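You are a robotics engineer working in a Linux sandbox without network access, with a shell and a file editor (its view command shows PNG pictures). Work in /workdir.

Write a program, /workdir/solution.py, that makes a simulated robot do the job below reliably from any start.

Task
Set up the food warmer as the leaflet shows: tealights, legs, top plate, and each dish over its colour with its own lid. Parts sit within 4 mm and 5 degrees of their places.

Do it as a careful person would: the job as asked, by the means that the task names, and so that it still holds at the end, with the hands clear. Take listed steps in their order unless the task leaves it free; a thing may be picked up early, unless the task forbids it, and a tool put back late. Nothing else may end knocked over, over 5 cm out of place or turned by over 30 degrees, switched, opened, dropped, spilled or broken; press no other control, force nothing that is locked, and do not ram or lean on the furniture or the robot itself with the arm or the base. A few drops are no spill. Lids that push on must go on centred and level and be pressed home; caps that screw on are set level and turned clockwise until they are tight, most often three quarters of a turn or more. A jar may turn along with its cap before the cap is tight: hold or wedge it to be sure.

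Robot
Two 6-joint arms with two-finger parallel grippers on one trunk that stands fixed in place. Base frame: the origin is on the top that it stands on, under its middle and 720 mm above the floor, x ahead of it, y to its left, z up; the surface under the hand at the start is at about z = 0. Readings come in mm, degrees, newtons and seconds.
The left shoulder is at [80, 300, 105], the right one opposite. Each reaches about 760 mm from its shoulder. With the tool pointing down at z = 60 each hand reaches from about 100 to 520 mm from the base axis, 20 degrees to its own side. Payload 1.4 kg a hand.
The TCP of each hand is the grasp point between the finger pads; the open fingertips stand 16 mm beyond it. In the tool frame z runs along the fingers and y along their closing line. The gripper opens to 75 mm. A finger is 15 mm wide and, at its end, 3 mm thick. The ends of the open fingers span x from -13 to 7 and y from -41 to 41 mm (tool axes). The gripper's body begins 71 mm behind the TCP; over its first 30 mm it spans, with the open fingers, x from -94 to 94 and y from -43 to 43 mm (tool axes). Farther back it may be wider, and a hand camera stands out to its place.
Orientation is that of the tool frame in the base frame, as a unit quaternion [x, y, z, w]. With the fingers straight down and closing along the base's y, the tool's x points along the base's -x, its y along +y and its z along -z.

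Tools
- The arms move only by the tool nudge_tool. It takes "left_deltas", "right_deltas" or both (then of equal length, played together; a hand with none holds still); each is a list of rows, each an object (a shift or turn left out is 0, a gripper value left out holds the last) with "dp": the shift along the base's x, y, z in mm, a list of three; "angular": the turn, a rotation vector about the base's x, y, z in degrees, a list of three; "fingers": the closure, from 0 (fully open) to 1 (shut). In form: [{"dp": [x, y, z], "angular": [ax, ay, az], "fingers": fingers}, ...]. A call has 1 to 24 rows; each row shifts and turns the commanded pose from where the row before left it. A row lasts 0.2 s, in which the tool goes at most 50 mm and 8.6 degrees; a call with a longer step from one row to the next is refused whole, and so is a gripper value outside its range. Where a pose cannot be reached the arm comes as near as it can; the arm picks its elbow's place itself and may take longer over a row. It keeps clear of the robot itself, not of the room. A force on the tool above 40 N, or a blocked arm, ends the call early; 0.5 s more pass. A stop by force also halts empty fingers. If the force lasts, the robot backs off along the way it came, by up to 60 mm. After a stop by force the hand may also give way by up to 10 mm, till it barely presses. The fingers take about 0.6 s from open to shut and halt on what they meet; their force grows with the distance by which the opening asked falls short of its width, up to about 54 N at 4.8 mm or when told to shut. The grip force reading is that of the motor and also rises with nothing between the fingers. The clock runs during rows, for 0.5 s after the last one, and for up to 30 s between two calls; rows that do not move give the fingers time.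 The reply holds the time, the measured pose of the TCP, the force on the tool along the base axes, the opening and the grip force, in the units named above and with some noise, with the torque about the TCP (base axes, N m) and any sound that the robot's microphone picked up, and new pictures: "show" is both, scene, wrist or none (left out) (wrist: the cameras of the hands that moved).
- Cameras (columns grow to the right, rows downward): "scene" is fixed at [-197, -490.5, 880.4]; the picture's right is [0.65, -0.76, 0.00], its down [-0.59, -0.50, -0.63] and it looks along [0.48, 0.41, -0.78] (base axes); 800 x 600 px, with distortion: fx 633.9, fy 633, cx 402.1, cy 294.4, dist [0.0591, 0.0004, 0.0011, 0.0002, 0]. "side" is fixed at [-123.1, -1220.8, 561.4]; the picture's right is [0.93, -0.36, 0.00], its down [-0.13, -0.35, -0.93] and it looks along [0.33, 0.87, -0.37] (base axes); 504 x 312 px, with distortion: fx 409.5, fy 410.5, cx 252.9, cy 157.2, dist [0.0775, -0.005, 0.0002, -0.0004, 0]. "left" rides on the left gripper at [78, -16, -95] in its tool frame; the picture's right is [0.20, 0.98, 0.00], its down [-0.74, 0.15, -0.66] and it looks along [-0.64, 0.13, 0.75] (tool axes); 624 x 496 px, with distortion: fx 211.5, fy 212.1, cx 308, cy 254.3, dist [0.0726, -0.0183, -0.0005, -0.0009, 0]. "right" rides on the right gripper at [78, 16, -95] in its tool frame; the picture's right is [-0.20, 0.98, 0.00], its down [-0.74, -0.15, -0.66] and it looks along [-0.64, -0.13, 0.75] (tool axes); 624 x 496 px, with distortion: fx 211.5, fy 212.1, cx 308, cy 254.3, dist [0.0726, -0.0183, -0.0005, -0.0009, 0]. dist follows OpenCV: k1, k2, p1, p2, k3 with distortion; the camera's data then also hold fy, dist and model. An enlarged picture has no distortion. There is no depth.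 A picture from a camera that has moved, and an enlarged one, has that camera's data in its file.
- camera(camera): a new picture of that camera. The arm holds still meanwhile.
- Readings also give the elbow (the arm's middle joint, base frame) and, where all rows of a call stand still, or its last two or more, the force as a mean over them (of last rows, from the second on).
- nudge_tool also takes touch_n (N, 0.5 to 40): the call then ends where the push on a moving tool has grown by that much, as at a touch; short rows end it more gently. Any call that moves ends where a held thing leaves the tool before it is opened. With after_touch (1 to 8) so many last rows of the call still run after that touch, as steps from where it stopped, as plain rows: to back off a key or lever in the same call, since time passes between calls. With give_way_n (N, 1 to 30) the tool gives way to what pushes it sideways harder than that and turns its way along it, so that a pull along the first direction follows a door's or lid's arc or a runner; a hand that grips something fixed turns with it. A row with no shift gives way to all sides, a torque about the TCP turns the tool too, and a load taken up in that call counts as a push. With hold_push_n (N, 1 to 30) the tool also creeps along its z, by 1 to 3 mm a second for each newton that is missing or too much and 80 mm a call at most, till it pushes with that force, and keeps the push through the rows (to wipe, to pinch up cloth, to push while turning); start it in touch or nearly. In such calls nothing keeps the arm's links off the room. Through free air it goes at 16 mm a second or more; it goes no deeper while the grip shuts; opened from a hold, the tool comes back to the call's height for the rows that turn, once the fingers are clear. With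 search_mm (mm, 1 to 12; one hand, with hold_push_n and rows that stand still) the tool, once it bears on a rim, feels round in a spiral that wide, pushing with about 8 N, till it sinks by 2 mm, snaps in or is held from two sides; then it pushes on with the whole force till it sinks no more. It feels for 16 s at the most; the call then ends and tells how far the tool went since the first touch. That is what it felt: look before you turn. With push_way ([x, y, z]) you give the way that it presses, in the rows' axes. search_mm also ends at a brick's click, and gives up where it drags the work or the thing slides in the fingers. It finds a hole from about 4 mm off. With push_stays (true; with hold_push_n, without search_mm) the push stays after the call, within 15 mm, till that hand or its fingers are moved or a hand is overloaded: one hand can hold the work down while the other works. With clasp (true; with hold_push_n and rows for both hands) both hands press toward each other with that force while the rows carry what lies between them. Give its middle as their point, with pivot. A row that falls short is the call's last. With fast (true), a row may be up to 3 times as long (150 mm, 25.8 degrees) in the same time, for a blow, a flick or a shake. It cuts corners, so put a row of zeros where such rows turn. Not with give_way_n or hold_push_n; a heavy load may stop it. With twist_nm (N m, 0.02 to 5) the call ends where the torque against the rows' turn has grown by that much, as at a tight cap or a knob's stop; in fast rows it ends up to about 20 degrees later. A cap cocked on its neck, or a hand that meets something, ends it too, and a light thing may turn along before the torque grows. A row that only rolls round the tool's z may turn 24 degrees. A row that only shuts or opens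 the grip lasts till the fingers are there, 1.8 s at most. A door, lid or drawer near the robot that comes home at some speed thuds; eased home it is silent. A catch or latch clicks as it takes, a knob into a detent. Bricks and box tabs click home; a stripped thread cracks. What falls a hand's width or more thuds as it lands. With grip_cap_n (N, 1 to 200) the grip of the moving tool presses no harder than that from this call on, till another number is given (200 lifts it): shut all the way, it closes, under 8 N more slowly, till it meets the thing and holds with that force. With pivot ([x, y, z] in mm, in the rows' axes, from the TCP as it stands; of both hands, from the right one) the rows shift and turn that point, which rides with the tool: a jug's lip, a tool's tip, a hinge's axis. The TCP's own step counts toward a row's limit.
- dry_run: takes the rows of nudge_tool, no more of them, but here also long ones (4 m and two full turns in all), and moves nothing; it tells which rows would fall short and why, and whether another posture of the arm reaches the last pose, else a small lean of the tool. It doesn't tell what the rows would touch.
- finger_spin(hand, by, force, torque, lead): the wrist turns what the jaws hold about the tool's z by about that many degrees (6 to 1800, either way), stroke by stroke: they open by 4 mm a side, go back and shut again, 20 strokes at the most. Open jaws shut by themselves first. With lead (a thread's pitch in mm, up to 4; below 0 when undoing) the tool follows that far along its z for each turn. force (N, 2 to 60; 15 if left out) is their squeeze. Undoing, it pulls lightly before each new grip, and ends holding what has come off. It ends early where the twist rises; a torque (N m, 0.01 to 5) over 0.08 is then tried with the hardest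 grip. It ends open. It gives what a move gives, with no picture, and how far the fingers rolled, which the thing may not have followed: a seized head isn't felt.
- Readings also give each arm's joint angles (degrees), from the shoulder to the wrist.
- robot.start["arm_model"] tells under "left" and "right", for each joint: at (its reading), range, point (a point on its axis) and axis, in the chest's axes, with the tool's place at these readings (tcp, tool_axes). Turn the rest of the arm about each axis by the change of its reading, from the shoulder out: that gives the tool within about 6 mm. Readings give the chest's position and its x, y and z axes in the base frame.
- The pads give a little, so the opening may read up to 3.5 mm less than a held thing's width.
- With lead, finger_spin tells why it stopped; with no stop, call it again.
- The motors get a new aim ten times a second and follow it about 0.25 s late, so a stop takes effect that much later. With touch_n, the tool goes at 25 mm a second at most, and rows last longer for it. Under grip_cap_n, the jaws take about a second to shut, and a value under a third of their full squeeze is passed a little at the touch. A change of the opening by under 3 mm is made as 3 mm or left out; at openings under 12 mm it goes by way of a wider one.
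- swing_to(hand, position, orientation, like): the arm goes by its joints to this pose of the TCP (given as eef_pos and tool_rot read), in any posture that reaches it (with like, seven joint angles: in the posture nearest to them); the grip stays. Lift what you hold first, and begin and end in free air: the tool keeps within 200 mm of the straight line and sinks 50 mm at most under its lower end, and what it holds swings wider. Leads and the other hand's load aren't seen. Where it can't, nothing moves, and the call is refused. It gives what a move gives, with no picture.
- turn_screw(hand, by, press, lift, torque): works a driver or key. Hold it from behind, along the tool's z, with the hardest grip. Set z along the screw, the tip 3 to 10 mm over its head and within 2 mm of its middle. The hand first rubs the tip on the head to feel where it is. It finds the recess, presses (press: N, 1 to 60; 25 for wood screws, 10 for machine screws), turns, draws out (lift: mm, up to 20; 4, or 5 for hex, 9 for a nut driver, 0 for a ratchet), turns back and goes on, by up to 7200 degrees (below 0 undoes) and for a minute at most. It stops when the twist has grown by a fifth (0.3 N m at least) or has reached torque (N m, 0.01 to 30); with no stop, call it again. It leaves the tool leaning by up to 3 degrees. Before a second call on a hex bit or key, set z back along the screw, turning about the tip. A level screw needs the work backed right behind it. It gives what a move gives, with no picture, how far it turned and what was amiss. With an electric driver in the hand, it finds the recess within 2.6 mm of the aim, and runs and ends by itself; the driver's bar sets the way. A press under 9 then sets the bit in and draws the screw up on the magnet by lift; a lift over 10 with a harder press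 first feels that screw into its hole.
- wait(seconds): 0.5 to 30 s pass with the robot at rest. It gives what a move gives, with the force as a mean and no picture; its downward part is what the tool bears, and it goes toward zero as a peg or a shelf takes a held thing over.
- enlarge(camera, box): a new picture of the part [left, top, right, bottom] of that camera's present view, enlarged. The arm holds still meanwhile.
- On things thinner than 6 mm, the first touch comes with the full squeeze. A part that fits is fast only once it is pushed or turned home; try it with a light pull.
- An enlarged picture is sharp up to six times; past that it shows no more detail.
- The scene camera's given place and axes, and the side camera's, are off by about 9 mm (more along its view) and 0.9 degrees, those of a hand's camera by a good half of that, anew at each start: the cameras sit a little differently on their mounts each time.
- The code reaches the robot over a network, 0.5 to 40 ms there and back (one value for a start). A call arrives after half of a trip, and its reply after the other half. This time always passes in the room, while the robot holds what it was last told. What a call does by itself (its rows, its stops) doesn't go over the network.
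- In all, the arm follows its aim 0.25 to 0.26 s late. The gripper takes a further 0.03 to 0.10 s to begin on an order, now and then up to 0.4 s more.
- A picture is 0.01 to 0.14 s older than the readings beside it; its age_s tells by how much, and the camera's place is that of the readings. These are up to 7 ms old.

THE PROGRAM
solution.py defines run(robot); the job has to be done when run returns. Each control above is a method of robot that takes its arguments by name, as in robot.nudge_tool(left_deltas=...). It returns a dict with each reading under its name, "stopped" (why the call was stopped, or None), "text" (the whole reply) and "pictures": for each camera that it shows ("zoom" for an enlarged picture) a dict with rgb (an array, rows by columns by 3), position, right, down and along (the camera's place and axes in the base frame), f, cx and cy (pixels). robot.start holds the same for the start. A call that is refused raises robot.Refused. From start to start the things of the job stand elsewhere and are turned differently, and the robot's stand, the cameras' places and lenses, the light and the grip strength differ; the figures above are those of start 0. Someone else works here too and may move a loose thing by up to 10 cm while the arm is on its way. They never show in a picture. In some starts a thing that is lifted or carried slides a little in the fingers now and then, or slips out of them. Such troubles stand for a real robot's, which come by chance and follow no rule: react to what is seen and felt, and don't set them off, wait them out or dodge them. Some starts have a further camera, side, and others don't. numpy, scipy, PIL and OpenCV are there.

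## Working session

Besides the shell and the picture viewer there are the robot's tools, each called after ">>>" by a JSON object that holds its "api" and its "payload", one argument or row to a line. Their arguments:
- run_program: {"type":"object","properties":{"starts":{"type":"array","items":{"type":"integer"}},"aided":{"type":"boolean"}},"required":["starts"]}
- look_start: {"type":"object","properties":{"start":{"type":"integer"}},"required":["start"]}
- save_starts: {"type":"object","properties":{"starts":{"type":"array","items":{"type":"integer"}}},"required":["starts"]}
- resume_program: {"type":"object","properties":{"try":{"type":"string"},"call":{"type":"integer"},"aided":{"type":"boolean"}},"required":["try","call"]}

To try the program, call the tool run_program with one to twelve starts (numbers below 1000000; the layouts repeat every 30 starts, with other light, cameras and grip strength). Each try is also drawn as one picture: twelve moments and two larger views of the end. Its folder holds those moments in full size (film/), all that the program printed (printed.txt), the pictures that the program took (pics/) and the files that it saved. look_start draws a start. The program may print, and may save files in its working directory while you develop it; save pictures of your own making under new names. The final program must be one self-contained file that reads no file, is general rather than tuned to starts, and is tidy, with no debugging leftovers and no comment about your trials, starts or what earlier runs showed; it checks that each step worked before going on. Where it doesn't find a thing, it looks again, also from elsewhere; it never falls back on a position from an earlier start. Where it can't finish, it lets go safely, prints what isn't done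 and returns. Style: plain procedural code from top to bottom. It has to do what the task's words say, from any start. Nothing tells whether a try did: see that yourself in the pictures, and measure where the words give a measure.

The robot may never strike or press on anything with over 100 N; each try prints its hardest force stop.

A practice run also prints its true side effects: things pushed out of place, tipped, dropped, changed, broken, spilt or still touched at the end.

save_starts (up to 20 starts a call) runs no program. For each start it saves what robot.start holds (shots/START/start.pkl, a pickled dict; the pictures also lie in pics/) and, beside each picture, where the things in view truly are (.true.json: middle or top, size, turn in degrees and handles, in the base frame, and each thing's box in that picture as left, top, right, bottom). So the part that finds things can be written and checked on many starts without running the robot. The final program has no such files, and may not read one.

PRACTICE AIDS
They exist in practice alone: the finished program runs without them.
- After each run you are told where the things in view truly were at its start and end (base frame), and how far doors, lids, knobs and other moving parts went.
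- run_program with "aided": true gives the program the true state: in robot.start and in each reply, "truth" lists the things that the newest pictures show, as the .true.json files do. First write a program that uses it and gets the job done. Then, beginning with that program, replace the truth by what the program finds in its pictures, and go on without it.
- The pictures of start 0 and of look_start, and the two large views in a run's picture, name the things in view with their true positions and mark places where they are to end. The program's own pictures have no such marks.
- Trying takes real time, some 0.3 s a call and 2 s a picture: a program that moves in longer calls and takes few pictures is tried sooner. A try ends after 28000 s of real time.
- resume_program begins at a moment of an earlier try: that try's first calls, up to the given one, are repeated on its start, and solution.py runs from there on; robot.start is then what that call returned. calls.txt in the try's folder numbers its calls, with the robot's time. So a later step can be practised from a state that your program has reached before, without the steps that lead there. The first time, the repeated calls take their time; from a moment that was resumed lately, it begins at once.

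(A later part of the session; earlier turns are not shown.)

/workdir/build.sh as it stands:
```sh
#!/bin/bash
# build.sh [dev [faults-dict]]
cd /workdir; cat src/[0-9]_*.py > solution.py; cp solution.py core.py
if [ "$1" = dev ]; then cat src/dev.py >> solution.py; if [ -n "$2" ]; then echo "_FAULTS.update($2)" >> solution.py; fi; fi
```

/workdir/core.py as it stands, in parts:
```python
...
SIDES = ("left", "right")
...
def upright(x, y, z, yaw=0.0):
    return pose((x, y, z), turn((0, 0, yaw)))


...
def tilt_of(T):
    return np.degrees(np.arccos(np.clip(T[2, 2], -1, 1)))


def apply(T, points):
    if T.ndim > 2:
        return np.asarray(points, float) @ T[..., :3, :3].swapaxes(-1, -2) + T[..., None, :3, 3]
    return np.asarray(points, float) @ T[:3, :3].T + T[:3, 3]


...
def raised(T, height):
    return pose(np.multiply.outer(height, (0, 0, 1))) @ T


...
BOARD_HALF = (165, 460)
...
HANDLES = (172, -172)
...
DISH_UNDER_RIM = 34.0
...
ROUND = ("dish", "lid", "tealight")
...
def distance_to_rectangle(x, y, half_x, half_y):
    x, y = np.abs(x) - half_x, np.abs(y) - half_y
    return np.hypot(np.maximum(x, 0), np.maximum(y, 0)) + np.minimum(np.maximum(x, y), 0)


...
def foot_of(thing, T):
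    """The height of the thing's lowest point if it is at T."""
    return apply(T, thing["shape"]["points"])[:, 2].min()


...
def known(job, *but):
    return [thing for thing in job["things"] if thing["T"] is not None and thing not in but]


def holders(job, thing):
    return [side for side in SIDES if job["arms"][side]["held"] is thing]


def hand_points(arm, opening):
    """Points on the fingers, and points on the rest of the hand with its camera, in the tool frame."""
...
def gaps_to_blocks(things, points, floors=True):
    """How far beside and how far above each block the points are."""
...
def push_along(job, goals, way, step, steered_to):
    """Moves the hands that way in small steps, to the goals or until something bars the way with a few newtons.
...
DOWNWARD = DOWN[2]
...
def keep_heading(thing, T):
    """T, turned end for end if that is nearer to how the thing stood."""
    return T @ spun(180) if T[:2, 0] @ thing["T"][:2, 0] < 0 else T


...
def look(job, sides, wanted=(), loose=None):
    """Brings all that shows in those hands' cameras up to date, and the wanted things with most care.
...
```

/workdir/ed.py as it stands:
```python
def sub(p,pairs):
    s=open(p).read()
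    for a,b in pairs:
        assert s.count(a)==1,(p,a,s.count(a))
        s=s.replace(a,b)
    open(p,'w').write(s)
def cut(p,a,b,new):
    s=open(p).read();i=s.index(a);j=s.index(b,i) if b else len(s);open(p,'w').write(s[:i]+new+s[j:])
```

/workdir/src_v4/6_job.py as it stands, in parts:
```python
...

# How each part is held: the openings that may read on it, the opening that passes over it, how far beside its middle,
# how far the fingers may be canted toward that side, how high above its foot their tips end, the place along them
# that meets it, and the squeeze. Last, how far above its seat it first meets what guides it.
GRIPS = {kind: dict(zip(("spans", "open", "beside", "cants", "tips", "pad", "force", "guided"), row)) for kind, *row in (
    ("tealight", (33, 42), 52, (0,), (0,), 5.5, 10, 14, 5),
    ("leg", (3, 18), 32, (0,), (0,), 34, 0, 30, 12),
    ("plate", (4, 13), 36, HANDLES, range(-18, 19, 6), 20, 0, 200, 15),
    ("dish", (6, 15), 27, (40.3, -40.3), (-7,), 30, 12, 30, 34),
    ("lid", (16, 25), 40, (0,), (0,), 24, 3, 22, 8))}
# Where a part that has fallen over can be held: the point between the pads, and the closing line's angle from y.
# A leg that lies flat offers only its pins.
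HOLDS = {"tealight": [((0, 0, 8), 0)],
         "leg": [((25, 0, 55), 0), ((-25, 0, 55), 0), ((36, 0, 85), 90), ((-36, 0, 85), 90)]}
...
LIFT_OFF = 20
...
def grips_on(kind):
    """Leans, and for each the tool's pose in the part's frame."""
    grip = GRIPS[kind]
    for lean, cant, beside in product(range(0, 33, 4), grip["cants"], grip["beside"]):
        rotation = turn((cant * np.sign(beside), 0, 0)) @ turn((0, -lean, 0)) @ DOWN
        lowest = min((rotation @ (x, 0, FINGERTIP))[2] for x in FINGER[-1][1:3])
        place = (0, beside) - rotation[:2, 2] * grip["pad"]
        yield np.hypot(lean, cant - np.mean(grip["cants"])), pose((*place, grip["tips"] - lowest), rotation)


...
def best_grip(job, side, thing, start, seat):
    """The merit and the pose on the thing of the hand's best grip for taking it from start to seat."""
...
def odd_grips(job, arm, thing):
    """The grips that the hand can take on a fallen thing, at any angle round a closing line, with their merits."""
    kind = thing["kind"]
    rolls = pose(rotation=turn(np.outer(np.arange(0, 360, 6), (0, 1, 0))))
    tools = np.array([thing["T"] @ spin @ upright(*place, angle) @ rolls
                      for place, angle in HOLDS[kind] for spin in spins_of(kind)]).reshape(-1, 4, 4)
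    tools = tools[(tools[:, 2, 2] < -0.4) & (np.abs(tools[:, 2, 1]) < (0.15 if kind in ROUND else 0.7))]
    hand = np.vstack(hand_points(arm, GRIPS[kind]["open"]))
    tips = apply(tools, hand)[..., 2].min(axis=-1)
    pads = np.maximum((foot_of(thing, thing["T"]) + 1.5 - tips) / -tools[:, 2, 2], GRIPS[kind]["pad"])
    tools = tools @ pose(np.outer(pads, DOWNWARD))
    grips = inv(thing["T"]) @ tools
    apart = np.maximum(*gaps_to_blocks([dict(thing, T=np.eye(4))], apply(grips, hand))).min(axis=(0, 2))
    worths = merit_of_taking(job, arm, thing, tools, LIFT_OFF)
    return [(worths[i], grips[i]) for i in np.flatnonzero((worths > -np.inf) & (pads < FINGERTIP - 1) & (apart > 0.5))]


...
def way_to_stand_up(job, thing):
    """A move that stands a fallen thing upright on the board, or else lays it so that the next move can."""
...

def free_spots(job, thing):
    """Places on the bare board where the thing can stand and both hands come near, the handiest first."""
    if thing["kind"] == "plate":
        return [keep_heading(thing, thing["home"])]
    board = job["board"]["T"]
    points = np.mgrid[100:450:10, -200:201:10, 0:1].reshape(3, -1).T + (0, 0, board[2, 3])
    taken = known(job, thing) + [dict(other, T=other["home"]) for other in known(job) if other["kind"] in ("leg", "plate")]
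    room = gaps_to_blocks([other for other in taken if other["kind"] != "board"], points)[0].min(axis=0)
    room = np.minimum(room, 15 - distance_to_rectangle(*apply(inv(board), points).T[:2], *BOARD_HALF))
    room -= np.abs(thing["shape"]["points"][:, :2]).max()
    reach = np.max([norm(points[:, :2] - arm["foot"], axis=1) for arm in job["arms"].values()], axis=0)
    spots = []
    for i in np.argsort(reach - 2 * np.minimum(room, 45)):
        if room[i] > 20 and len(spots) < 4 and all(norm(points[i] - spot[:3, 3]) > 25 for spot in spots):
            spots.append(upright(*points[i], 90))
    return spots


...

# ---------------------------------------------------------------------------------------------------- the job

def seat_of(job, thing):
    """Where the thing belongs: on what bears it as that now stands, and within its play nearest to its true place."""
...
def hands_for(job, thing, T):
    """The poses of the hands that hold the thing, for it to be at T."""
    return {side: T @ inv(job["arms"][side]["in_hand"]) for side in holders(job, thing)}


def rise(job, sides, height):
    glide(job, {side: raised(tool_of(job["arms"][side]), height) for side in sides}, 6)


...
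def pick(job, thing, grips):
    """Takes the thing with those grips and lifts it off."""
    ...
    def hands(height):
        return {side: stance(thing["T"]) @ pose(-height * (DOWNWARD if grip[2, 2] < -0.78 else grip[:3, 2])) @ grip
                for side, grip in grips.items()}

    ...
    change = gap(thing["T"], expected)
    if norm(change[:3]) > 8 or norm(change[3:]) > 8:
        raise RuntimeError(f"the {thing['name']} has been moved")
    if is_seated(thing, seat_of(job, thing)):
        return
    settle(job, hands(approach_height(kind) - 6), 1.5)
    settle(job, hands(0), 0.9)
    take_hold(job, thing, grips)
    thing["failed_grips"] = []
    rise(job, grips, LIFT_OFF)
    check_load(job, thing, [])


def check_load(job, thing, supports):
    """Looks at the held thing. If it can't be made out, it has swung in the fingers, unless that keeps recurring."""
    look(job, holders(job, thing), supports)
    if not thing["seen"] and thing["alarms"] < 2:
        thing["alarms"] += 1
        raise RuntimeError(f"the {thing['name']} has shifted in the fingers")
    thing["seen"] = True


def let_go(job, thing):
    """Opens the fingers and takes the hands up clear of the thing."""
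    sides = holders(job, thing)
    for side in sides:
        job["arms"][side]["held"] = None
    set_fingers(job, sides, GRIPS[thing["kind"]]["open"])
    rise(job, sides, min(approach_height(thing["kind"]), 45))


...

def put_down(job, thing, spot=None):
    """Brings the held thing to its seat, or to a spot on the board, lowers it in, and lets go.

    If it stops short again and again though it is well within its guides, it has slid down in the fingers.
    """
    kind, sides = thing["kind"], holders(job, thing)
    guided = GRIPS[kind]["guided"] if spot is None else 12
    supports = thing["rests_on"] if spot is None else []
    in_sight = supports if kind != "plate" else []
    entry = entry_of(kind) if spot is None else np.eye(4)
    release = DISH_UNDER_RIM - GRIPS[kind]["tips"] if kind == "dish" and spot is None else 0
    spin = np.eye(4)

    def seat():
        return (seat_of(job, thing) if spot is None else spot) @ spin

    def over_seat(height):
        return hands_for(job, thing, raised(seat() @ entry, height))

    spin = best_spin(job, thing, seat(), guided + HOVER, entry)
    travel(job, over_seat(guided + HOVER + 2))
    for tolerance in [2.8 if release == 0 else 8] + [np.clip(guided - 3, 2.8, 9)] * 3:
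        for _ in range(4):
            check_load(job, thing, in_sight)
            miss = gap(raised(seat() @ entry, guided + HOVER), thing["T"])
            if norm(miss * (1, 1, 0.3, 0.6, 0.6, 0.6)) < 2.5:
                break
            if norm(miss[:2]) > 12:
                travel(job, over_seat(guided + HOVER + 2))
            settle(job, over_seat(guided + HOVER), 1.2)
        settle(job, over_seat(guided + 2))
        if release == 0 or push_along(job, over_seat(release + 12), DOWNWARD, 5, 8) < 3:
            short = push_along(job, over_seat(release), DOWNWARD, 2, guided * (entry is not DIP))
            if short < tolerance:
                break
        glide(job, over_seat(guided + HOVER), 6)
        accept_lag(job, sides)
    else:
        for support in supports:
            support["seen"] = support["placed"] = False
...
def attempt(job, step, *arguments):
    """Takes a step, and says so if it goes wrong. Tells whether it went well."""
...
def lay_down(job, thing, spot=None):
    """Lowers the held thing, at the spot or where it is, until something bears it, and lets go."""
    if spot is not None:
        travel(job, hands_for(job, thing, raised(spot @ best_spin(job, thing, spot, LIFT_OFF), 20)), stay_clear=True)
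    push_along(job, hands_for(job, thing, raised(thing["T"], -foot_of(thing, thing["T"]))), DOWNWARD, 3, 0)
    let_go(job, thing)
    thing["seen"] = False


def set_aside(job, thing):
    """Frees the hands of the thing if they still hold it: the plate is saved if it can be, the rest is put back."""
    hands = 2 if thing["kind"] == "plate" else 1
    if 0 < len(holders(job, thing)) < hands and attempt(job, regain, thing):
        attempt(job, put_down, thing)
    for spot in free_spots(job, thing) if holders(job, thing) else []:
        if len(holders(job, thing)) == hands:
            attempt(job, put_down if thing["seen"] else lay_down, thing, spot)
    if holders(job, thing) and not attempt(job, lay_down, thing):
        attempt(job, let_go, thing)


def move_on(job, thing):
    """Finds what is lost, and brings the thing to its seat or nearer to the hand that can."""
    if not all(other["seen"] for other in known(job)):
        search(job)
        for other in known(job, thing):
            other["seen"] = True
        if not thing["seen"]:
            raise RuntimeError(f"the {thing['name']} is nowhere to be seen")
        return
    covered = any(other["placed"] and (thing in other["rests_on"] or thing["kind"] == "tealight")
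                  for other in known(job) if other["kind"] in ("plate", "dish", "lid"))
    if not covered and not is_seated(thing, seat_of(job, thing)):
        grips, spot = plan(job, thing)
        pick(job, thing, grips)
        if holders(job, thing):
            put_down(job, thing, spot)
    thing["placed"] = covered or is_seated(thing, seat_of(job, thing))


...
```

```bash
cd /workdir; cat src/dev.py; cat plan_mc.py; cat ed.py; cat lg.sh
```

```text
# ==== development instrumentation ====
import os, pickle, time, traceback
np.set_printoptions(precision=1, suppress=True, linewidth=220)
_log = open("log.txt", "w"); _raw = open("raw.pkl", "wb")
_S = {"call": 0, "reply": None, "pics": [], "job": None}
_print = print
def print(*a, **k):
    _print(*a, **k)
    if not k:
        _print(f"[{_S['call']}] !!!!", *a, file=_log, flush=True)
def log(*a):
    _print(f"[{_S['call']}]", *a, file=_log, flush=True)
def _p(T):
    return f"{T[:3,3]} yaw {yaw_of(T):.1f} tilt {tilt_of(T):.1f}"
class _Proxy:
    def __init__(s, robot):
        s.r = robot; s.start = robot.start; s.Refused = robot.Refused
    def nudge_tool(s, **k):
        fault = _S.get("fault")
        if fault and fault["side"] + "_deltas" in k:
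            n = len(k[fault["side"] + "_deltas"])
            if fault["row"] < n - 1:
                _S["fault"] = None; r = fault["row"]
                k = {a: [dict(x) for x in b[:min(r + 3, n)]] for a, b in k.items()}
                k[fault["side"] + "_deltas"][r]["fingers"] = fault["open"]
                log("INJECT", fault); _FAULTS[fault["kind"]] -= 1
                s.nudge_tool(**k)
                rep = s.nudge_tool(**{fault["side"] + "_deltas": [{}, {}, {"fingers": 1}, {}, {}]})
                return dict(rep, stopped="injected")
            fault["row"] = max(fault["row"] - n, 0)
        _S["call"] += 1
        rep = s.r.nudge_tool(**k)
        for side in SIDES:
            rows = k.get(side + "_deltas")
            if rows:
                d = np.sum([r.get("dp", [0, 0, 0]) for r in rows], axis=0); a = np.sum([r.get("angular", [0, 0, 0]) for r in rows], axis=0)
                before = read_tool(_S["reply"] or s.start, side); got = gap(read_tool(rep, side), before)
                log(f"   .{side[0]} n{len(rows)} cmd {np.r_[d,a].astype(float)} got {got} at {np.array(rep[side+'_eef_pos'])} F {np.array(rep[side+'_wrist_force'])} op {rep[side+'_opening']} g {rep[side+'_gripper_force']} t {rep['t']}")
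        extra = [l for l in rep["text"].split("\n") if not l.startswith(("t:", "left_", "right_", "chest", "left joints allow", "right joints allow", "head pan"))]
        if rep["stopped"] or extra: log("   STOP/TEXT", rep["stopped"], extra)
        _S["reply"] = rep
        pickle.dump((_S["call"], k, {a: b for a, b in rep.items() if a not in ("pictures", "text")}), _raw); _raw.flush()
        return rep
    def wait(s, **k):
        _S["call"] += 1
        rep = s.r.wait(**k); _S["reply"] = rep
        log("   wait", rep["left_opening"], rep["right_opening"], [l for l in rep["text"].split("\n") if not l.startswith(("t:", "left", "right", "chest", "head pan"))])
        return rep
    def camera(s, **k):
        _S["call"] += 1
        rep = s.r.camera(**k)
        _S["pics"].append((_S["call"], k["camera"], rep["pictures"][k["camera"]], rep.get("truth")))
        return rep
def overlay(job, side, picture, k=2):
    arm = job["arms"][side]; view = view_of(arm, picture); cam = view["tool"] @ view["mount"]
    things = known(job)
    e = expected_edges(view, [(t["shape"], inv(cam) @ t["T"]) for t in things] + view["in_front"], len(things) + 1)
    im = cv2.resize((255 * (view["rgb"] / 255.) ** 0.7).astype(np.uint8), None, fx=k, fy=k, interpolation=cv2.INTER_CUBIC)
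    if e is not None:
        off, cl = match_edges(view, e, np.full(len(e["index"]), 3.0))
        for p, o, c in zip(e["pixels"], off, cl):
            cv2.circle(im, (int((p[0] + .5) * k * 8 - 4), int((p[1] + .5) * k * 8 - 4)), 8, (0, 255, 255) if c > .3 and abs(o) < 1.2 else (255, 0, 255), -1, cv2.LINE_AA, 3)
    return im
def _dump(job, name, extra=None):
    os.makedirs("states", exist_ok=True)
    pickle.dump(({k: v for k, v in job.items() if k != "robot"}, extra), open(f"states/{_S['call']:04d}_{name}.pkl", "wb"))
def _truth(thing, truth):
    name = {"dish": f"{thing['colour']} dish", "lid": f"{thing['colour']} dish lid", "leg": "warmer leg", "plate": "top plate", "base": "warmer base", "tealight": "tealight"}.get(thing["kind"])
    truth = truth.get("things", []) if isinstance(truth, dict) else truth or []
    c = [t for t in truth if t["name"] == name]
    if not c: return ""
    t = min(c, key=lambda t: norm(np.array(t["centre"]) - thing["T"][:3, 3]))
    return f"TRUE {t['centre'][:2]} foot {t['foot_top_z'][0]} yaw {t['yaw']} tilt {t['tilt']}"
_look, _refit, _locate = look, refit, locate
def refit(views, thing, others, T, slack):
    r = _refit(views, thing, others, T, slack)
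    if _S.get("in_look"): log(f"      refit {thing['name']} slack {np.sqrt(slack[2,2]):.1f}/{np.sqrt(slack[0,0]):.1f} support {r[0]:.2f} change {gap(r[1], T)}")
    return r
def locate(arms, views, things, reaches):
    before = [true_pose(v["arm"], v["read"]) for v in views]
    r = _locate(arms, views, things, reaches)
    log("      locate cam change", *[gap(v["tool"], b) for v, b in zip(views[:2], before)], " ".join(f"{t['name'].replace(' ','')}:{a:.0f}/{b:.2f}" for t, a, b in zip(things, r[1], r[2]) if a > 3))
    return r
def look(job, sides, wanted=(), loose=None, **k):
    _dump(job, "look", (list(sides), [t["name"] for t in wanted], loose and loose["name"]))
    n = len(_S["pics"]); before = {t["name"]: t["T"] for t in known(job)}; t0 = time.process_time(); _S["in_look"] = True
    try:
        return _look(job, sides, wanted, loose, **k)
    finally:
        _S["in_look"] = False
        truth = _S["pics"][-1][3]
        for t in [*wanted, *([loose] if loose else []), *[job["arms"][s]["held"] for s in list(sides)[:1] if job["arms"][s]["held"]]]:
            log(f"   look {t['name']} {_p(t['T'])} change {gap(t['T'], before[t['name']])} {_truth(t, truth)} cpu {time.process_time()-t0:.1f}")
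        os.makedirs("ov", exist_ok=True)
        for call, side, picture, _ in _S["pics"][n:]:
            cv2.imwrite(f"ov/{call:04d}_{side}.jpg", overlay(job, side, picture)[..., ::-1], [1, 88])
        del _S["pics"][:]
def _wrap(name, describe):
    inner = globals()[name]
    def outer(job, *a, **k):
        log(name.upper(), describe(job, *a, **k))
        r = inner(job, *a, **k)
        if name == "survey":
            _dump(job, "survey")
            for t in known(job): log("   ", t["name"], _p(t["T"]))
            for arm in job["arms"].values(): log("   errors", arm["errors"], "mount", gap(arm["mount"], arm["read_mount"]), "cast", arm["cast"] * 10)
        if name == "settle":
            log("   settled", *[gap(g, tool_of(job["arms"][s])) for s, g in a[0].items()])
        if name == "move_on" and a[0]["placed"]: log("INSTALLED", a[0]["name"])
        if name == "search":
            _dump(job, "searched", _S["lost"])
            for t in known(job):
                if t["name"] in _S["lost"] or t["T"] is not _S["before"][t["name"]]: log("   FOUND?", t["name"], t["seen"], _p(t["T"]), *{_truth(t, p[3]) for p in _S["pics"]})
            pickle.dump([p[3] for p in _S["pics"]], open(f"states/{_S['call']:04d}_truth.pk", "wb"))
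            del _S["pics"][:]
        return r
    globals()[name] = outer
def _hand(job, s, T):
    arm = job["arms"][s]
    return f"{s} at {T[:3,3]} lean {np.degrees(np.arccos(min(-T[2,2],1))):.0f} roll {(np.degrees(np.arctan2(-T[1,0],-T[0,0]))-azimuth(arm,T)+180)%360-180:.0f}"
_wrap("survey", lambda job: "")
def _lost(job):
    _S["lost"] = [x["name"] for x in known(job) if not x["seen"]]; _dump(job, "search", _S["lost"]); _S["before"] = {x["name"]: x["T"] for x in known(job)}
    return _S["lost"]
_wrap("search", _lost)
_wrap("regain", lambda job, t: "")
_wrap("lay_down", lambda job, t, spot=None: t["name"])
_travel = travel
def travel(job, goals, **k):
    sides = [s for s in goals if job["arms"][s]["held"]]
    if sides and "rng" in _S:
        t = job["arms"][sides[0]]["held"]; rng = _S["rng"]
        if _FAULTS.get(t["kind"], 0) > 0 and rng.random() < _CHANCE[t["kind"]]:
            _S["fault"] = {"kind": t["kind"], "side": sides[rng.integers(len(sides))], "row": int(rng.integers(0, 12 if t["kind"] == "plate" else 26)),
                           "open": 1 - (GRIPS[t["kind"]]["open"] - 4) / 75}
    try: return _travel(job, goals, **k)
    finally: _S["fault"] = None
_FAULTS = {}
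_CHANCE = {"tealight": 0.7, "leg": 0.7, "plate": 0.9, "dish": 0.6, "lid": 0.8}
_wrap("move_on", lambda job, t: t["name"])
_wrap("settle", lambda job, g, *a: "")
_wrap("pick", lambda job, t, grips: t["name"] + " " + "; ".join(_hand(job, s, stance(t["T"]) @ g) for s, g in grips.items()))
_wrap("put_down", lambda job, t, spot=None: t["name"] + (" spot " + _p(spot) if spot is not None else " seat " + _p(seat_of(job, t))))
_wrap("let_go", lambda job, t: t["name"] + " " + _p(t["T"]) + " " + "; ".join(_hand(job, s, tool_of(job["arms"][s])) for s in holders(job, t)))
_attempt = attempt
def attempt(job, step, *a):
    def traced(job, *a):
        try: step(job, *a)
        except ValueError: log(traceback.format_exc()); raise
    return _attempt(job, traced, *a)
_seated = is_seated
def is_seated(thing, seat):
    r = _seated(thing, seat); e = seat_error(thing, seat)
    if e[0] < 30: log("   seated?", thing["name"], r, np.array(e))
    return r
_run = run
def run(robot):
    try:
        _S["rng"] = np.random.default_rng(int(robot.start["pictures"]["left"]["rgb"].sum()) + 1)
        _run(_Proxy(robot))
    except Exception:
        log(traceback.format_exc()); _print(traceback.format_exc()[-600:])
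"""Whole job on the kinematic stand-in with sampled arm errors and one loose thing moved."""
import sys,io,contextlib
from fake import *
core.look=core.search=lambda *a,**k:None
import fake
for seed in range(int(sys.argv[1]),int(sys.argv[2])) if sys.argv[1]!='only' else map(int,sys.argv[2:]):
    rng=np.random.default_rng(seed)
    robot=Fake(0);job=fake.job=new_job(robot)
    for t in job['things']: t['T']=t['home']=upright(*W[t['name']]);t['seen']=True
    job['base']['colour']=list(COLOURS)
    for a in job['arms'].values(): a['errors'][:9]=rng.normal(size=9)*(0.7,0.4,0.6,3,1.5,1.8,3,3,2)
    loose=[t for t in job['things'] if t['kind'] in ROUND];loose+=[t for t in loose if t['kind']=='dish']
    t=loose[rng.integers(len(loose))];r=BLOCKS[t['kind']][0][4]
    while True:
        a=rng.uniform(0,2*np.pi);p=t['home'][:3,3]+rng.uniform(30,100)*np.array([np.cos(a),np.sin(a),0])
        if gaps_to_blocks(known(job,t,job['board']),p[None])[0].min()>r+5 and distance_to_rectangle(p[0]-331,p[1]+60,165,460)<-r*0.5: break
    t['T']=pose(p);moved=f"{seed} {t['name']} {p[:2].round()}"
    hist=[]
    def pick_(job,t,g,f=pick):
        robot.width=np.mean(GRIPS[t['kind']]['spans']);hist.append(t['name'][0]+t['name'].split()[-1][0]+''.join(s[0].upper() for s in g));f(job,t,g)
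    core.pick=pick_;o=io.StringIO();t0=time.time()
    with contextlib.redirect_stdout(o): park(job,SIDES);ok=attempt(job,core.build)
    msgs=[m for m in o.getvalue().strip().split('\n') if m and 'LOW' not in m]
    print(ok,moved,len(hist),f'{time.time()-t0:.0f}s',*([' '.join(hist),len(msgs),sorted(set(m[9:60] for m in msgs))[-3:]] if msgs else []),flush=True)
def sub(p,pairs):
    s=open(p).read()
    for a,b in pairs:
        assert s.count(a)==1,(p,a,s.count(a))
        s=s.replace(a,b)
    open(p,'w').write(s)
def cut(p,a,b,new):
    s=open(p).read();i=s.index(a);j=s.index(b,i) if b else len(s);open(p,'w').write(s[:i]+new+s[j:])
#!/bin/bash
# lg.sh run from to [grep]
f=$( [ -d runs/$1 ] && echo runs/$1 || ls -d runs/$1* | head -1)/log.txt
awk -v a=$2 -v b=$3 '{n=substr($1,2)+0; if(n>=a&&n<=b) print}' $f | grep -E "${4:-.}" | grep -v "SETTLE " | sed -E 's/ +/ /g; s/\[ /[/g; s/ cpu.*//; s/ t [0-9.]+$//; s/-0\. /0 /g; s/\. / /g; s/\.\]/]/g' | cut -c1-${5:-190}
```

```bash
cd /workdir; cat > tmp/e1.py <<'EOF'
from ed import *
p='src/6_job.py'
cut(p,'def free_spots(job, thing):','# ---------------------------------------------------------------------------------------------------- the job','''def free_spots(job, thing, near=None):
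    """Places on the bare board where the thing can stand, the best first: near that point, or else near both hands."""
    if thing["kind"] == "plate":
        return [keep_heading(thing, thing["home"])]
    board = job["board"]["T"]
    points = apply(board, np.mgrid[-160:161:10, -460:461:10, 0:1].reshape(3, -1).T)
    homes = [dict(other, T=other["home"]) for other in known(job) if other["kind"] in ("leg", "plate")]
    room = gaps_to_blocks(known(job, thing, job["board"]) + homes, points)[0].min(axis=0)
    room = np.minimum(room, 15 - distance_to_rectangle(*apply(inv(board), points).T[:2], *BOARD_HALF))
    room -= np.abs(thing["shape"]["points"][:, :2]).max()
    centres = [arm["foot"] for arm in job["arms"].values()] if near is None else [near]
    reach = np.max([norm(points[:, :2] - centre, axis=1) for centre in centres], axis=0)
    spots = []
    for i in np.argsort(reach - 2 * np.minimum(room, 45)):
        if room[i] > 8 and len(spots) < 5 and all(norm(points[i] - spot[:3, 3]) > 25 for spot in spots):
            spots.append(upright(*points[i], 90))
    return spots


def plan(job, thing):
    """The thing's next move, if there is one: the thing, the grips, and a spot if no hand can bring it all the way."""
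    seat = seat_of(job, thing)
    direct = {side: best_grip(job, side, thing, thing["T"], seat) for side in SIDES}
    if thing["kind"] == "plate":
        grips = {side: grip for side, (worth, grip) in direct.items() if worth > -np.inf}
        return (thing, grips, None) if len(grips) == 2 else None
    side = max(SIDES, key=lambda name: direct[name][0])
    options = [(direct[side][0], side, direct[side][1], None)]
    for spot in free_spots(job, thing) if direct[side][0] < 29 else []:
        onward = max(best_grip(job, side, thing, spot, seat)[0] for side in SIDES)
        for side in SIDES if onward > -np.inf else []:
            worth, grip = best_grip(job, side, thing, thing["T"], spot)
            options.append((min(worth, onward) - 3, side, grip, spot))
    if thing["kind"] in HOLDS and tilt_of(thing["T"]) > 15:
        options.append(way_to_stand_up(job, thing))
    worth, side, grip, spot = max(options, key=lambda option: option[0])
    return (thing, {side: grip}, spot) if worth > -np.inf else None


def clearing_move(job, thing):
    """A move that takes away a loose part which keeps the hands from the thing, if it can be to where that first stood."""
    loose = [other for other in known(job, thing) if other["kind"] in ROUND and not other["placed"]]
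    for other in sorted(loose, key=lambda other: -norm(other["T"][:2, 3] - other["home"][:2, 3])):
        for spot in free_spots(job, other, other["home"][:2, 3]):
            cleared_job = dict(job, things=known(job, other) + [dict(other, T=spot)])
            worth, grip, side = max(((*best_grip(job, side, other, other["T"], spot), side) for side in SIDES),
                                    key=lambda option: option[0])
            if worth > -np.inf and norm(spot[:2, 3] - other["T"][:2, 3]) > 20 and plan(cleared_job, thing):
                return other, {side: grip}, spot
    raise RuntimeError(f"no hand can get at the {thing['name']}")


''')
sub(p,[('''        grips, spot = plan(job, thing)
        pick(job, thing, grips)
        if holders(job, thing):
            put_down(job, thing, spot)
''','''        load, grips, spot = plan(job, thing) or clearing_move(job, thing)
        pick(job, load, grips)
        if holders(job, load):
            put_down(job, load, spot)
'''),
('''        set_aside(job, thing)
        if all''','''        for part in order:
            set_aside(job, part)
        if all'''),
('''    if holders(job, thing) and not attempt(job, lay_down, thing):
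        attempt(job, let_go, thing)
''','''    for step in (lay_down, let_go):
        if holders(job, thing):
            attempt(job, step, thing)
'''),
('''    push_along(job, hands_for(job, thing, raised(thing["T"], -foot_of(thing, thing["T"]))), DOWNWARD, 3, 0)
    let_go(job, thing)
    thing["seen"] = False
''','''    sides = holders(job, thing)
    push_along(job, hands_for(job, thing, raised(thing["T"], -foot_of(thing, thing["T"]))), DOWNWARD, 3, 0)
    let_go(job, thing)
    look(job, sides, loose=thing)
'''),
('''    thing["failed_grips"] = []
    rise(job, grips, LIFT_OFF)
    check_load(job, thing, [])


def check_load(job, thing, supports):
    """Looks at the held thing. If it can't be made out, it has swung in the fingers, unless that keeps recurring."""
    look(job, holders(job, thing), supports)
    if not thing["seen"] and thing["alarms"] < 2:
        thing["alarms"] += 1
        raise RuntimeError(f"the {thing['name']} has shifted in the fingers")
    thing["seen"] = True
''','''    thing["failed_grips"] = []
    rise(job, grips, LIFT_OFF)
    if not sits_firmly(job, thing, [], 6):
        lay_down(job, thing)
        raise RuntimeError(f"the {thing['name']} slid in the fingers and has been put back")


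def sits_firmly(job, thing, supports, slide=np.inf):
    """Looks at the held thing, and tells whether it is still made out and has slid no more than that toward the tips.

    A thing that keeps raising this alarm is taken as it is.
    """
    arms = [job["arms"][side] for side in holders(job, thing)]
    before = [arm["in_hand"] for arm in arms]
    look(job, holders(job, thing), supports)
    firm = thing["seen"] and all((arm["in_hand"] @ inv(T))[2, 3] < slide for arm, T in zip(arms, before))
    thing["alarms"] += not firm
    if thing["alarms"] > 2:
        firm = thing["seen"] = True
    return firm
'''),
('''            check_load(job, thing, in_sight)
''','''            if not sits_firmly(job, thing, in_sight):
                raise RuntimeError(f"the {thing['name']} has shifted in the fingers")
'''),
])
EOF
python3 tmp/e1.py || PYTHONPATH=. python3 tmp/e1.py; cat fake.py; cat t31.py | head -50
```

```text
"""Kinematic stand-in for testing planning and motion without pictures."""
import pickle,sys,time,numpy as np,core
from core import *
np.set_printoptions(precision=1,suppress=True,linewidth=200)
class Fake:
    class Refused(Exception): pass
    def __init__(s,n):
        s.start=pickle.load(open(f'shots/{n}/start.pkl','rb'));s.T={k:read_tool(s.start,k) for k in SIDES};s.op={k:75 for k in SIDES};s.calls=0;s.rows=0;s.minspare=99;s.width=0
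    def nudge_tool(s,left_deltas=None,right_deltas=None,**o):
        s.calls+=1
        for k,rows in(('left',left_deltas),('right',right_deltas)):
            if rows: assert len(rows)<=24; s.rows+=len(rows)
            for r in rows or []:
                st=np.r_[r.get('dp',[0,0,0]),r.get('angular',[0,0,0])];assert norm(st[:3])<=50 and norm(st[3:])<=8.6
                s.T[k]=shifted(s.T[k],st)
                sp=posture(job['arms'][k],s.T[k])[1]
                if sp<0.5: print('   LOW SPARE',k,sp,s.T[k][:3,3])
                if 'fingers' in r: s.op[k]=max(75*(1-r['fingers']),s.width if r['fingers']==1 else 0)
        rep={'stopped':None,'text':''}
        for k in SIDES: rep[k+'_eef_pos']=s.T[k][:3,3];rep[k+'_tool_rot']=Rotation.from_matrix(s.T[k][:3,:3]).as_quat();rep[k+'_opening']=s.op[k]
        return rep
W={'board':(331,-60,8,0),'base':(241,-190,8,0),'plate':(406,-190,20,0),'red dish':(221,185,8,0),'yellow dish':(346,205,8,0),'green dish':(271,315,8,0),
'red lid':(331,-450,8,0),'yellow lid':(445,-450,8,0),'green lid':(217,-450,8,0),'tealight 1':(473,40,8,0),'tealight 2':(473,112,8,0),'tealight 3':(371,325,8,0),'leg 1':(441,215,8,90),'leg 2':(441,338,8,90)}
def desc(arm,T):
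    head=np.degrees(np.arctan2(-T[1,0],-T[0,0]))
    return f"{arm['side']} at {T[:3,3]} lean {np.degrees(np.arccos(min(1,-T[2,2]))):.0f} roll {(head-azimuth(arm,T)+180)%360-180:.0f} spare {spare_at(arm,T):.1f}"
if __name__=='__main__':
    robot=Fake(0);job=new_job(robot)
    for t in job['things']: t['T']=t['home']=upright(*W[t['name']]);t['seen']=True
    job['base']['colour']=list(COLOURS)
    for a in sys.argv[1:]:
        n,x,y,yaw=a.split(',');t=next(t for t in job['things'] if t['name']==n);t['T']=upright(float(x),float(y),t['T'][2,3],float(yaw))
    core.look=lambda *a,**k:None
    sf=core.set_fingers
    def set_fingers(job,sides,opening,force=200):
        if opening==0: robot.width=GRIPS[cur['kind']]['width']
        sf(job,sides,opening,force)
        if opening==0 or any(abs(job['arms'][s]['read'][2,3]-last.get(s,0))>=0 and flag for s in sides):
            for s in sides:
                arm=job['arms'][s];T=tool_of(arm);f,r=hand_points(arm,GRIPS[cur['kind']]['open'])
                print('   ','grip' if opening==0 else 'free',desc(arm,T),'room',room_around(job,known(job,cur),apply(T,f),False).round(0),room_around(job,known(job,cur),apply(T,r)).round(0))
    core.set_fingers=set_fingers
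    lg=core.let_go;flag=False;last={}
    def let_go(job,t):
        global flag;flag=True;lg(job,t);flag=False
    core.let_go=let_go
    bg=core.best_grip;pl=core.plan
    def plan(job,t):
        print('    direct',[round(bg(job,s,t,t['T'],seat_of(job,t))[0],1) for s in SIDES]);return pl(job,t)
    core.plan=plan
    park(job,SIDES)
    for cur in assign_places(job):
        t=time.time();ok=install(job,cur);print(cur['name'],ok,robot.calls,robot.rows,round(time.time()-t,1))
        if not ok: break
import re,glob,os,numpy as np
for d in sorted(glob.glob('runs/0[0-2]*')):
    if not os.path.exists(d+'/log.txt') or '018' in d: continue
    out=[];held=None;last=''
    L=open(d+'/log.txt').read().split('\n')
    for i,l in enumerate(L):
        m=re.match(r'\[(\d+)\] (PICK|LET_GO|PUT_DOWN) (.*?) (left|right|seat|spot|\[)',l)
        if m: state=m.group(2);held=m.group(3) if state!='LET_GO' else None
        m=re.match(r'\[(\d+)\] +look (.*?) \[(.*?)\] yaw .*change \[(.*?)\] TRUE \[.*foot (\S+) yaw \S+ tilt (\d+)',l)
        if m and m.group(2)==held:
            p=np.array(m.group(3).split(),float);c=np.array(m.group(4).split(),float);foot=float(m.group(5))
            exp=p[2]-c[2]
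            if foot-exp<-4.5: out.append(f'{m.group(1)}:{held} slid {foot-exp:.0f} (seen {c[2]:.0f}) tilt {m.group(6)} at z{exp:.0f}')
        if 'left the tool' in l and 'STOP' in l:
            z=re.search(r'at \[(.*?)\]',L[i-1]).group(1).split()[2];out.append(f"{l.split(']')[0][1:]}:{held} OUT {l.split('stopped in ')[1][:7]} z{z}")
        elif 'slipped out' in l and not (out and 'OUT' in out[-1]): out.append(l[:60])
    if out: print(d[5:],' | '.join(out)[:600])
```

```bash
cd /workdir; python3 t31.py | cut -c1-420 | tail -32
```

```text
016_start4 192:tealight 1 slid -9 (seen -5) tilt 11 at z37
016_start5 178:tealight 1 slid -9 (seen -5) tilt 11 at z38
016_start6 176:tealight 1 slid -12 (seen -8) tilt 10 at z39 | 277:leg 1 slid -6 (seen -4) tilt 1 at z19 | 515:green dish slid -5 (seen -3) tilt 1 at z19
016_start7 185:tealight 1 slid -10 (seen -7) tilt 10 at z39
016_start8 74:tealight 3 slid -5 (seen 1) tilt 12 at z37 | 173:tealight 1 slid -10 (seen -6) tilt 10 at z40
017_start14 38:tealight 3 slid -6 (seen -1) tilt 4 at z21 | 198:tealight 1 slid -8 (seen -4) tilt 10 at z39 | 224:tealight 1 slid -5 (seen -2) tilt 0 at z27 | 302:leg 2 slid -8 (seen -3) tilt 2 at z44 | 350:plate slid -5 (seen -0) tilt 1 at z119 | 546:green dish OUT row 4 ( z180.5
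017_start15 182:tealight 1 slid -7 (seen -4) tilt 10 at z39
017_start16 182:tealight 1 slid -8 (seen -5) tilt 11 at z37 | 245:leg 1 slid -22 (seen 3) tilt 79 at z42 | 253:leg 1 slid -16 (seen -2) tilt 89 at z24 | 259:leg 1 slid -12 (seen -1) tilt 91 at z20
017_start17 93:tealight 3 slid -5 (seen -0) tilt 11 at z36 | 193:tealight 1 slid -8 (seen -5) tilt 10 at z38 | 332:plate slid -7 (seen -2) tilt 1 at z119 | 715:plate OUT row 4 ( z122.
020_start16 155:tealight 2 slid -5 (seen -0) tilt 7 at z26 | 164:tealight 2 slid -5 (seen -0) tilt 12 at z39 | 194:tealight 1 slid -10 (seen -5) tilt 12 at z38
020_start17 136:tealight 2 slid -5 (seen -0) tilt 11 at z37 | 172:tealight 1 slid -10 (seen -5) tilt 10 at z40 | 352:red dish OUT row 4 ( z148.2 | 513:green dish slid -23 (seen -10) tilt 12 at z25 | 615:green lid OUT row 5 ( z174.2
020_start18 181:tealight 1 slid -8 (seen -3) tilt 10 at z40
020_start19 171:tealight 1 slid -7 (seen -2) tilt 12 at z40
020_start20 179:tealight 1 slid -6 (seen -2) tilt 11 at z40
020_start21 119:tealight 3 slid -8 (seen -6) tilt 0 at z22 | 123:tealight 3 slid -6 (seen -1) tilt 4 at z24 | 192:tealight 1 slid -9 (seen -5) tilt 11 at z40 | 251:leg 1 slid -6 (seen -1) tilt 3 at z43 | 287:leg 2 slid -5 (seen -3) tilt 0 at z24 | 354:plate slid -5 (seen -1) tilt 1 at z119
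020_start22 149:tealight 3 slid -5 (seen 0) tilt 12 at z38 | 183:tealight 1 slid -10 (seen -6) tilt 11 at z39
020_start23 174:tealight 1 slid -9 (seen -5) tilt 11 at z40
020_start24 177:tealight 1 slid -11 (seen -7) tilt 9 at z39 | 266:leg 2 slid -7 (seen -4) tilt 2 at z43 | 306:plate slid -6 (seen -0) tilt 1 at z119
020_start25 180:tealight 1 slid -9 (seen -5) tilt 10 at z40 | 274:leg 1 slid -12 (seen -4) tilt 3 at z42 | 277:leg 1 slid -5 (seen -0) tilt 1 at z39 | 293:leg 1 slid -7 (seen -0) tilt 3 at z43 | 298:leg 1 slid -5 (seen 1) tilt 2 at z23 | 308:leg 1 slid -7 (seen -0) tilt 2 at z17 | 318:leg 1 slid -7 (seen -0) tilt 2 at z16 | 329:leg 1 slid -5 (seen -0) tilt 1 at z18 | 341:leg 1 slid -5 (seen 0) tilt 1 at z22 | 345:leg
020_start26 169:tealight 1 slid -7 (seen -4) tilt 10 at z39 | 196:leg 2 slid -13 (seen -6) tilt 0 at z23 | 200:leg 2 slid -18 (seen -12) tilt 3 at z26 | 279:leg 1 slid -5 (seen -3) tilt 2 at z38
020_start27 170:tealight 1 slid -7 (seen -4) tilt 11 at z40 | 477:green dish slid -5 (seen -3) tilt 3 at z22
022_start30 185:tealight 1 slid -10 (seen -5) tilt 11 at z40 | 221:tealight 1 slid -5 (seen -0) tilt 11 at z39 | 321:leg 2 slid -6 (seen -3) tilt 1 at z44
022_start31 189:tealight 2 slid -5 (seen -0) tilt 10 at z39 | 220:tealight 1 slid -8 (seen -5) tilt 10 at z40
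022_start32 187:tealight 1 slid -6 (seen -2) tilt 11 at z39
022_start33 178:tealight 1 slid -7 (seen -3) tilt 11 at z39
022_start34 196:tealight 1 slid -10 (seen -5) tilt 10 at z38
022_start35 183:tealight 1 slid -9 (seen -4) tilt 10 at z40 | 491:green dish slid -6 (seen -1) tilt 4 at z29
022_start36 183:tealight 1 slid -13 (seen -8) tilt 10 at z39 | 186:tealight 1 slid -5 (seen -1) tilt 10 at z36 | 221:leg 2 slid -5 (seen -8) tilt 1 at z29 | 286:leg 1 slid -6 (seen -5) tilt 1 at z41
022_start37 114:tealight 3 slid -6 (seen -0) tilt 11 at z40 | 142:tealight 3 slid -6 (seen -0) tilt 12 at z39 | 243:tealight 1 slid -11 (seen -6) tilt 10 at z39 | 344:leg 2 slid -5 (seen -3) tilt 1 at z31 | 526:yellow dish OUT row 5 ( z182.5 | 561:yellow dish OUT row 4 ( z159.7
022_start38 197:tealight 1 slid -10 (seen -5) tilt 11 at z40 | 296:leg 1 slid -5 (seen -3) tilt 2 at z44
022_start39 185:tealight 1 slid -7 (seen -3) tilt 11 at z41 | 503:green dish slid -15 (seen -9) tilt 4 at z24 | 504:green dish OUT row 14  z208.6
022_start41 175:tealight 1 slid -9 (seen -5) tilt 10 at z41 | 271:leg 1 slid -5 (seen -3) tilt 1 at z39
```

```bash
cd /workdir; cat > tmp/e2.py <<'EOF'
from ed import *
p='src/6_job.py'
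cut(p,'# How each part is held:','# Where a part that has fallen','''# How each part is held: the openings that may read on it, the opening that passes over it, how far beside its middle,
# how far the fingers may be canted toward that side, how high above its foot their tips end, the point of the tool
# that meets it, and the squeeze. Last, how far above its seat it first meets what guides it.
GRIP_KEYS = ("spans", "open", "beside", "cants", "tips", "pad", "force", "guided")
GRIPS = {kind: dict(zip(GRIP_KEYS, row)) for kind, *row in (
    ("tealight", (33, 42), 52, (0,), (0,), 5.5, (0, 0, 10), 14, 5),
    ("leg", (3, 18), 32, (0,), (0,), 34, (0, 0, 0), 30, 12),
    ("plate", (4, 13), 36, HANDLES, range(-18, 19, 6), 20, (0, 0, 0), 200, 15),
    ("dish", (6, 18), 28, (39.6, -39.6), (-7,), 24, (-5, 0, 3), 30, 34),
    ("lid", (16, 25), 40, (0,), (0,), 24, (0, 0, 3), 22, 8))}
''')
sub(p,[('place = (0, beside) - rotation[:2, 2] * grip["pad"]','place = (0, beside) - rotation[:2] @ grip["pad"]'),
('GRIPS[kind]["pad"])\n    tools = tools @','GRIPS[kind]["pad"][2])\n    tools = tools @'),
('''    release = DISH_UNDER_RIM - GRIPS[kind]["tips"] if kind == "dish" and spot is None else 0
''','''    hangs = kind == "dish" and spot is None
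'''),
('for tolerance in [2.8 if release == 0 else 8] +','for tolerance in [8 if hangs else 2.8] +'),
('''        if release == 0 or push_along(''','''        release = release_height(job["arms"][sides[0]]) if hangs else 0
        if not hangs or push_along('''),
('''def put_down(job, thing, spot=None):''','''def release_height(arm):
    """How far above its seat the held dish still is when the finger that is outside its rim meets the plate."""
    fingers = apply(inv(arm["in_hand"]), hand_points(arm, arm["opening"])[0])
    return np.clip(DISH_UNDER_RIM - fingers[:, 2].min(), 0, 12)


def put_down(job, thing, spot=None):'''),
])
EOF
PYTHONPATH=. python3 tmp/e2.py; ./build.sh dev; cat plan_test.py; (timeout 500 python3 plan_mc.py only 111 100 101 102 > tmp/mc1.txt 2>&1 &) ; timeout 500 python3 plan_test.py 0 4
```

```text
"""Whole job on the kinematic stand-in with sampled arm errors."""
import sys,io,contextlib
from fake import *
core.look=core.search=lambda *a,**k:None
rng=np.random.default_rng(int(sys.argv[1]));scale=float(sys.argv[3]) if len(sys.argv)>3 else 1
import fake
for n in range(int(sys.argv[2])):
    robot=Fake(0);job=fake.job=new_job(robot)
    for t in job['things']: t['T']=t['home']=upright(*W[t['name']]);t['seen']=True
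    job['base']['colour']=list(COLOURS)
    for a in job['arms'].values(): a['errors'][:9]=rng.normal(size=9)*(0.7,0.4,0.6,3,1.5,1.8,3,3,2)*scale
    cur={};hist=[]
    def pick_(job,t,g,f=pick):
        robot.width=np.mean(GRIPS[t['kind']]['spans']);hist.append(t['name'][0]+t['name'].split()[-1][0]+''.join(s[0].upper() for s in g));f(job,t,g)
    core.pick=pick_;o=io.StringIO();t0=time.time()
    with contextlib.redirect_stdout(o): park(job,SIDES);ok=attempt(job,core.build)
    msgs=o.getvalue().strip().split('\n')
    print(ok,*[a['errors'][1:4].sum().round(1) for a in job['arms'].values()],' '.join(hist),robot.calls,f'{time.time()-t0:.0f}s',len(msgs),sorted(set(m[:60] for m in msgs))[-3:],flush=True)
True 0.6 -7.2 t1L t1R t2L t2R t3L l1L l1R l2L ppLR rdL ydL ydR gdL gdR rlR ylR glR 380 54s 1 ['']
True 4.4 -3.1 t1L t1R t2L t2R t3L l1L l1R l2L ppLR rdL ydL ydR gdL gdR rlR ylR glR 381 36s 1 ['']
True 4.9 7.2 t1L t1R t2L t2R t3L l1L l1R l2L ppLR rdL ydL ydR gdL gdR rlR ylR glR 379 34s 1 ['']
True 2.5 4.7 t1L t1R t2L t2R t3L l1L l1R l2L ppLR rdR ydL ydR gdL gdR rlR ylR glR 382 34s 1 ['']
```

```bash
cd /workdir; sleep 45; cat tmp/mc1.txt
```

```text
True 111 yellow dish [381. 234.] 18 52s
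True 100 yellow dish [370. 130.] 16 21s
True 101 green lid [ 194. -425.] 17 42s
True 102 tealight 1 [438.  23.] 18 36s
```

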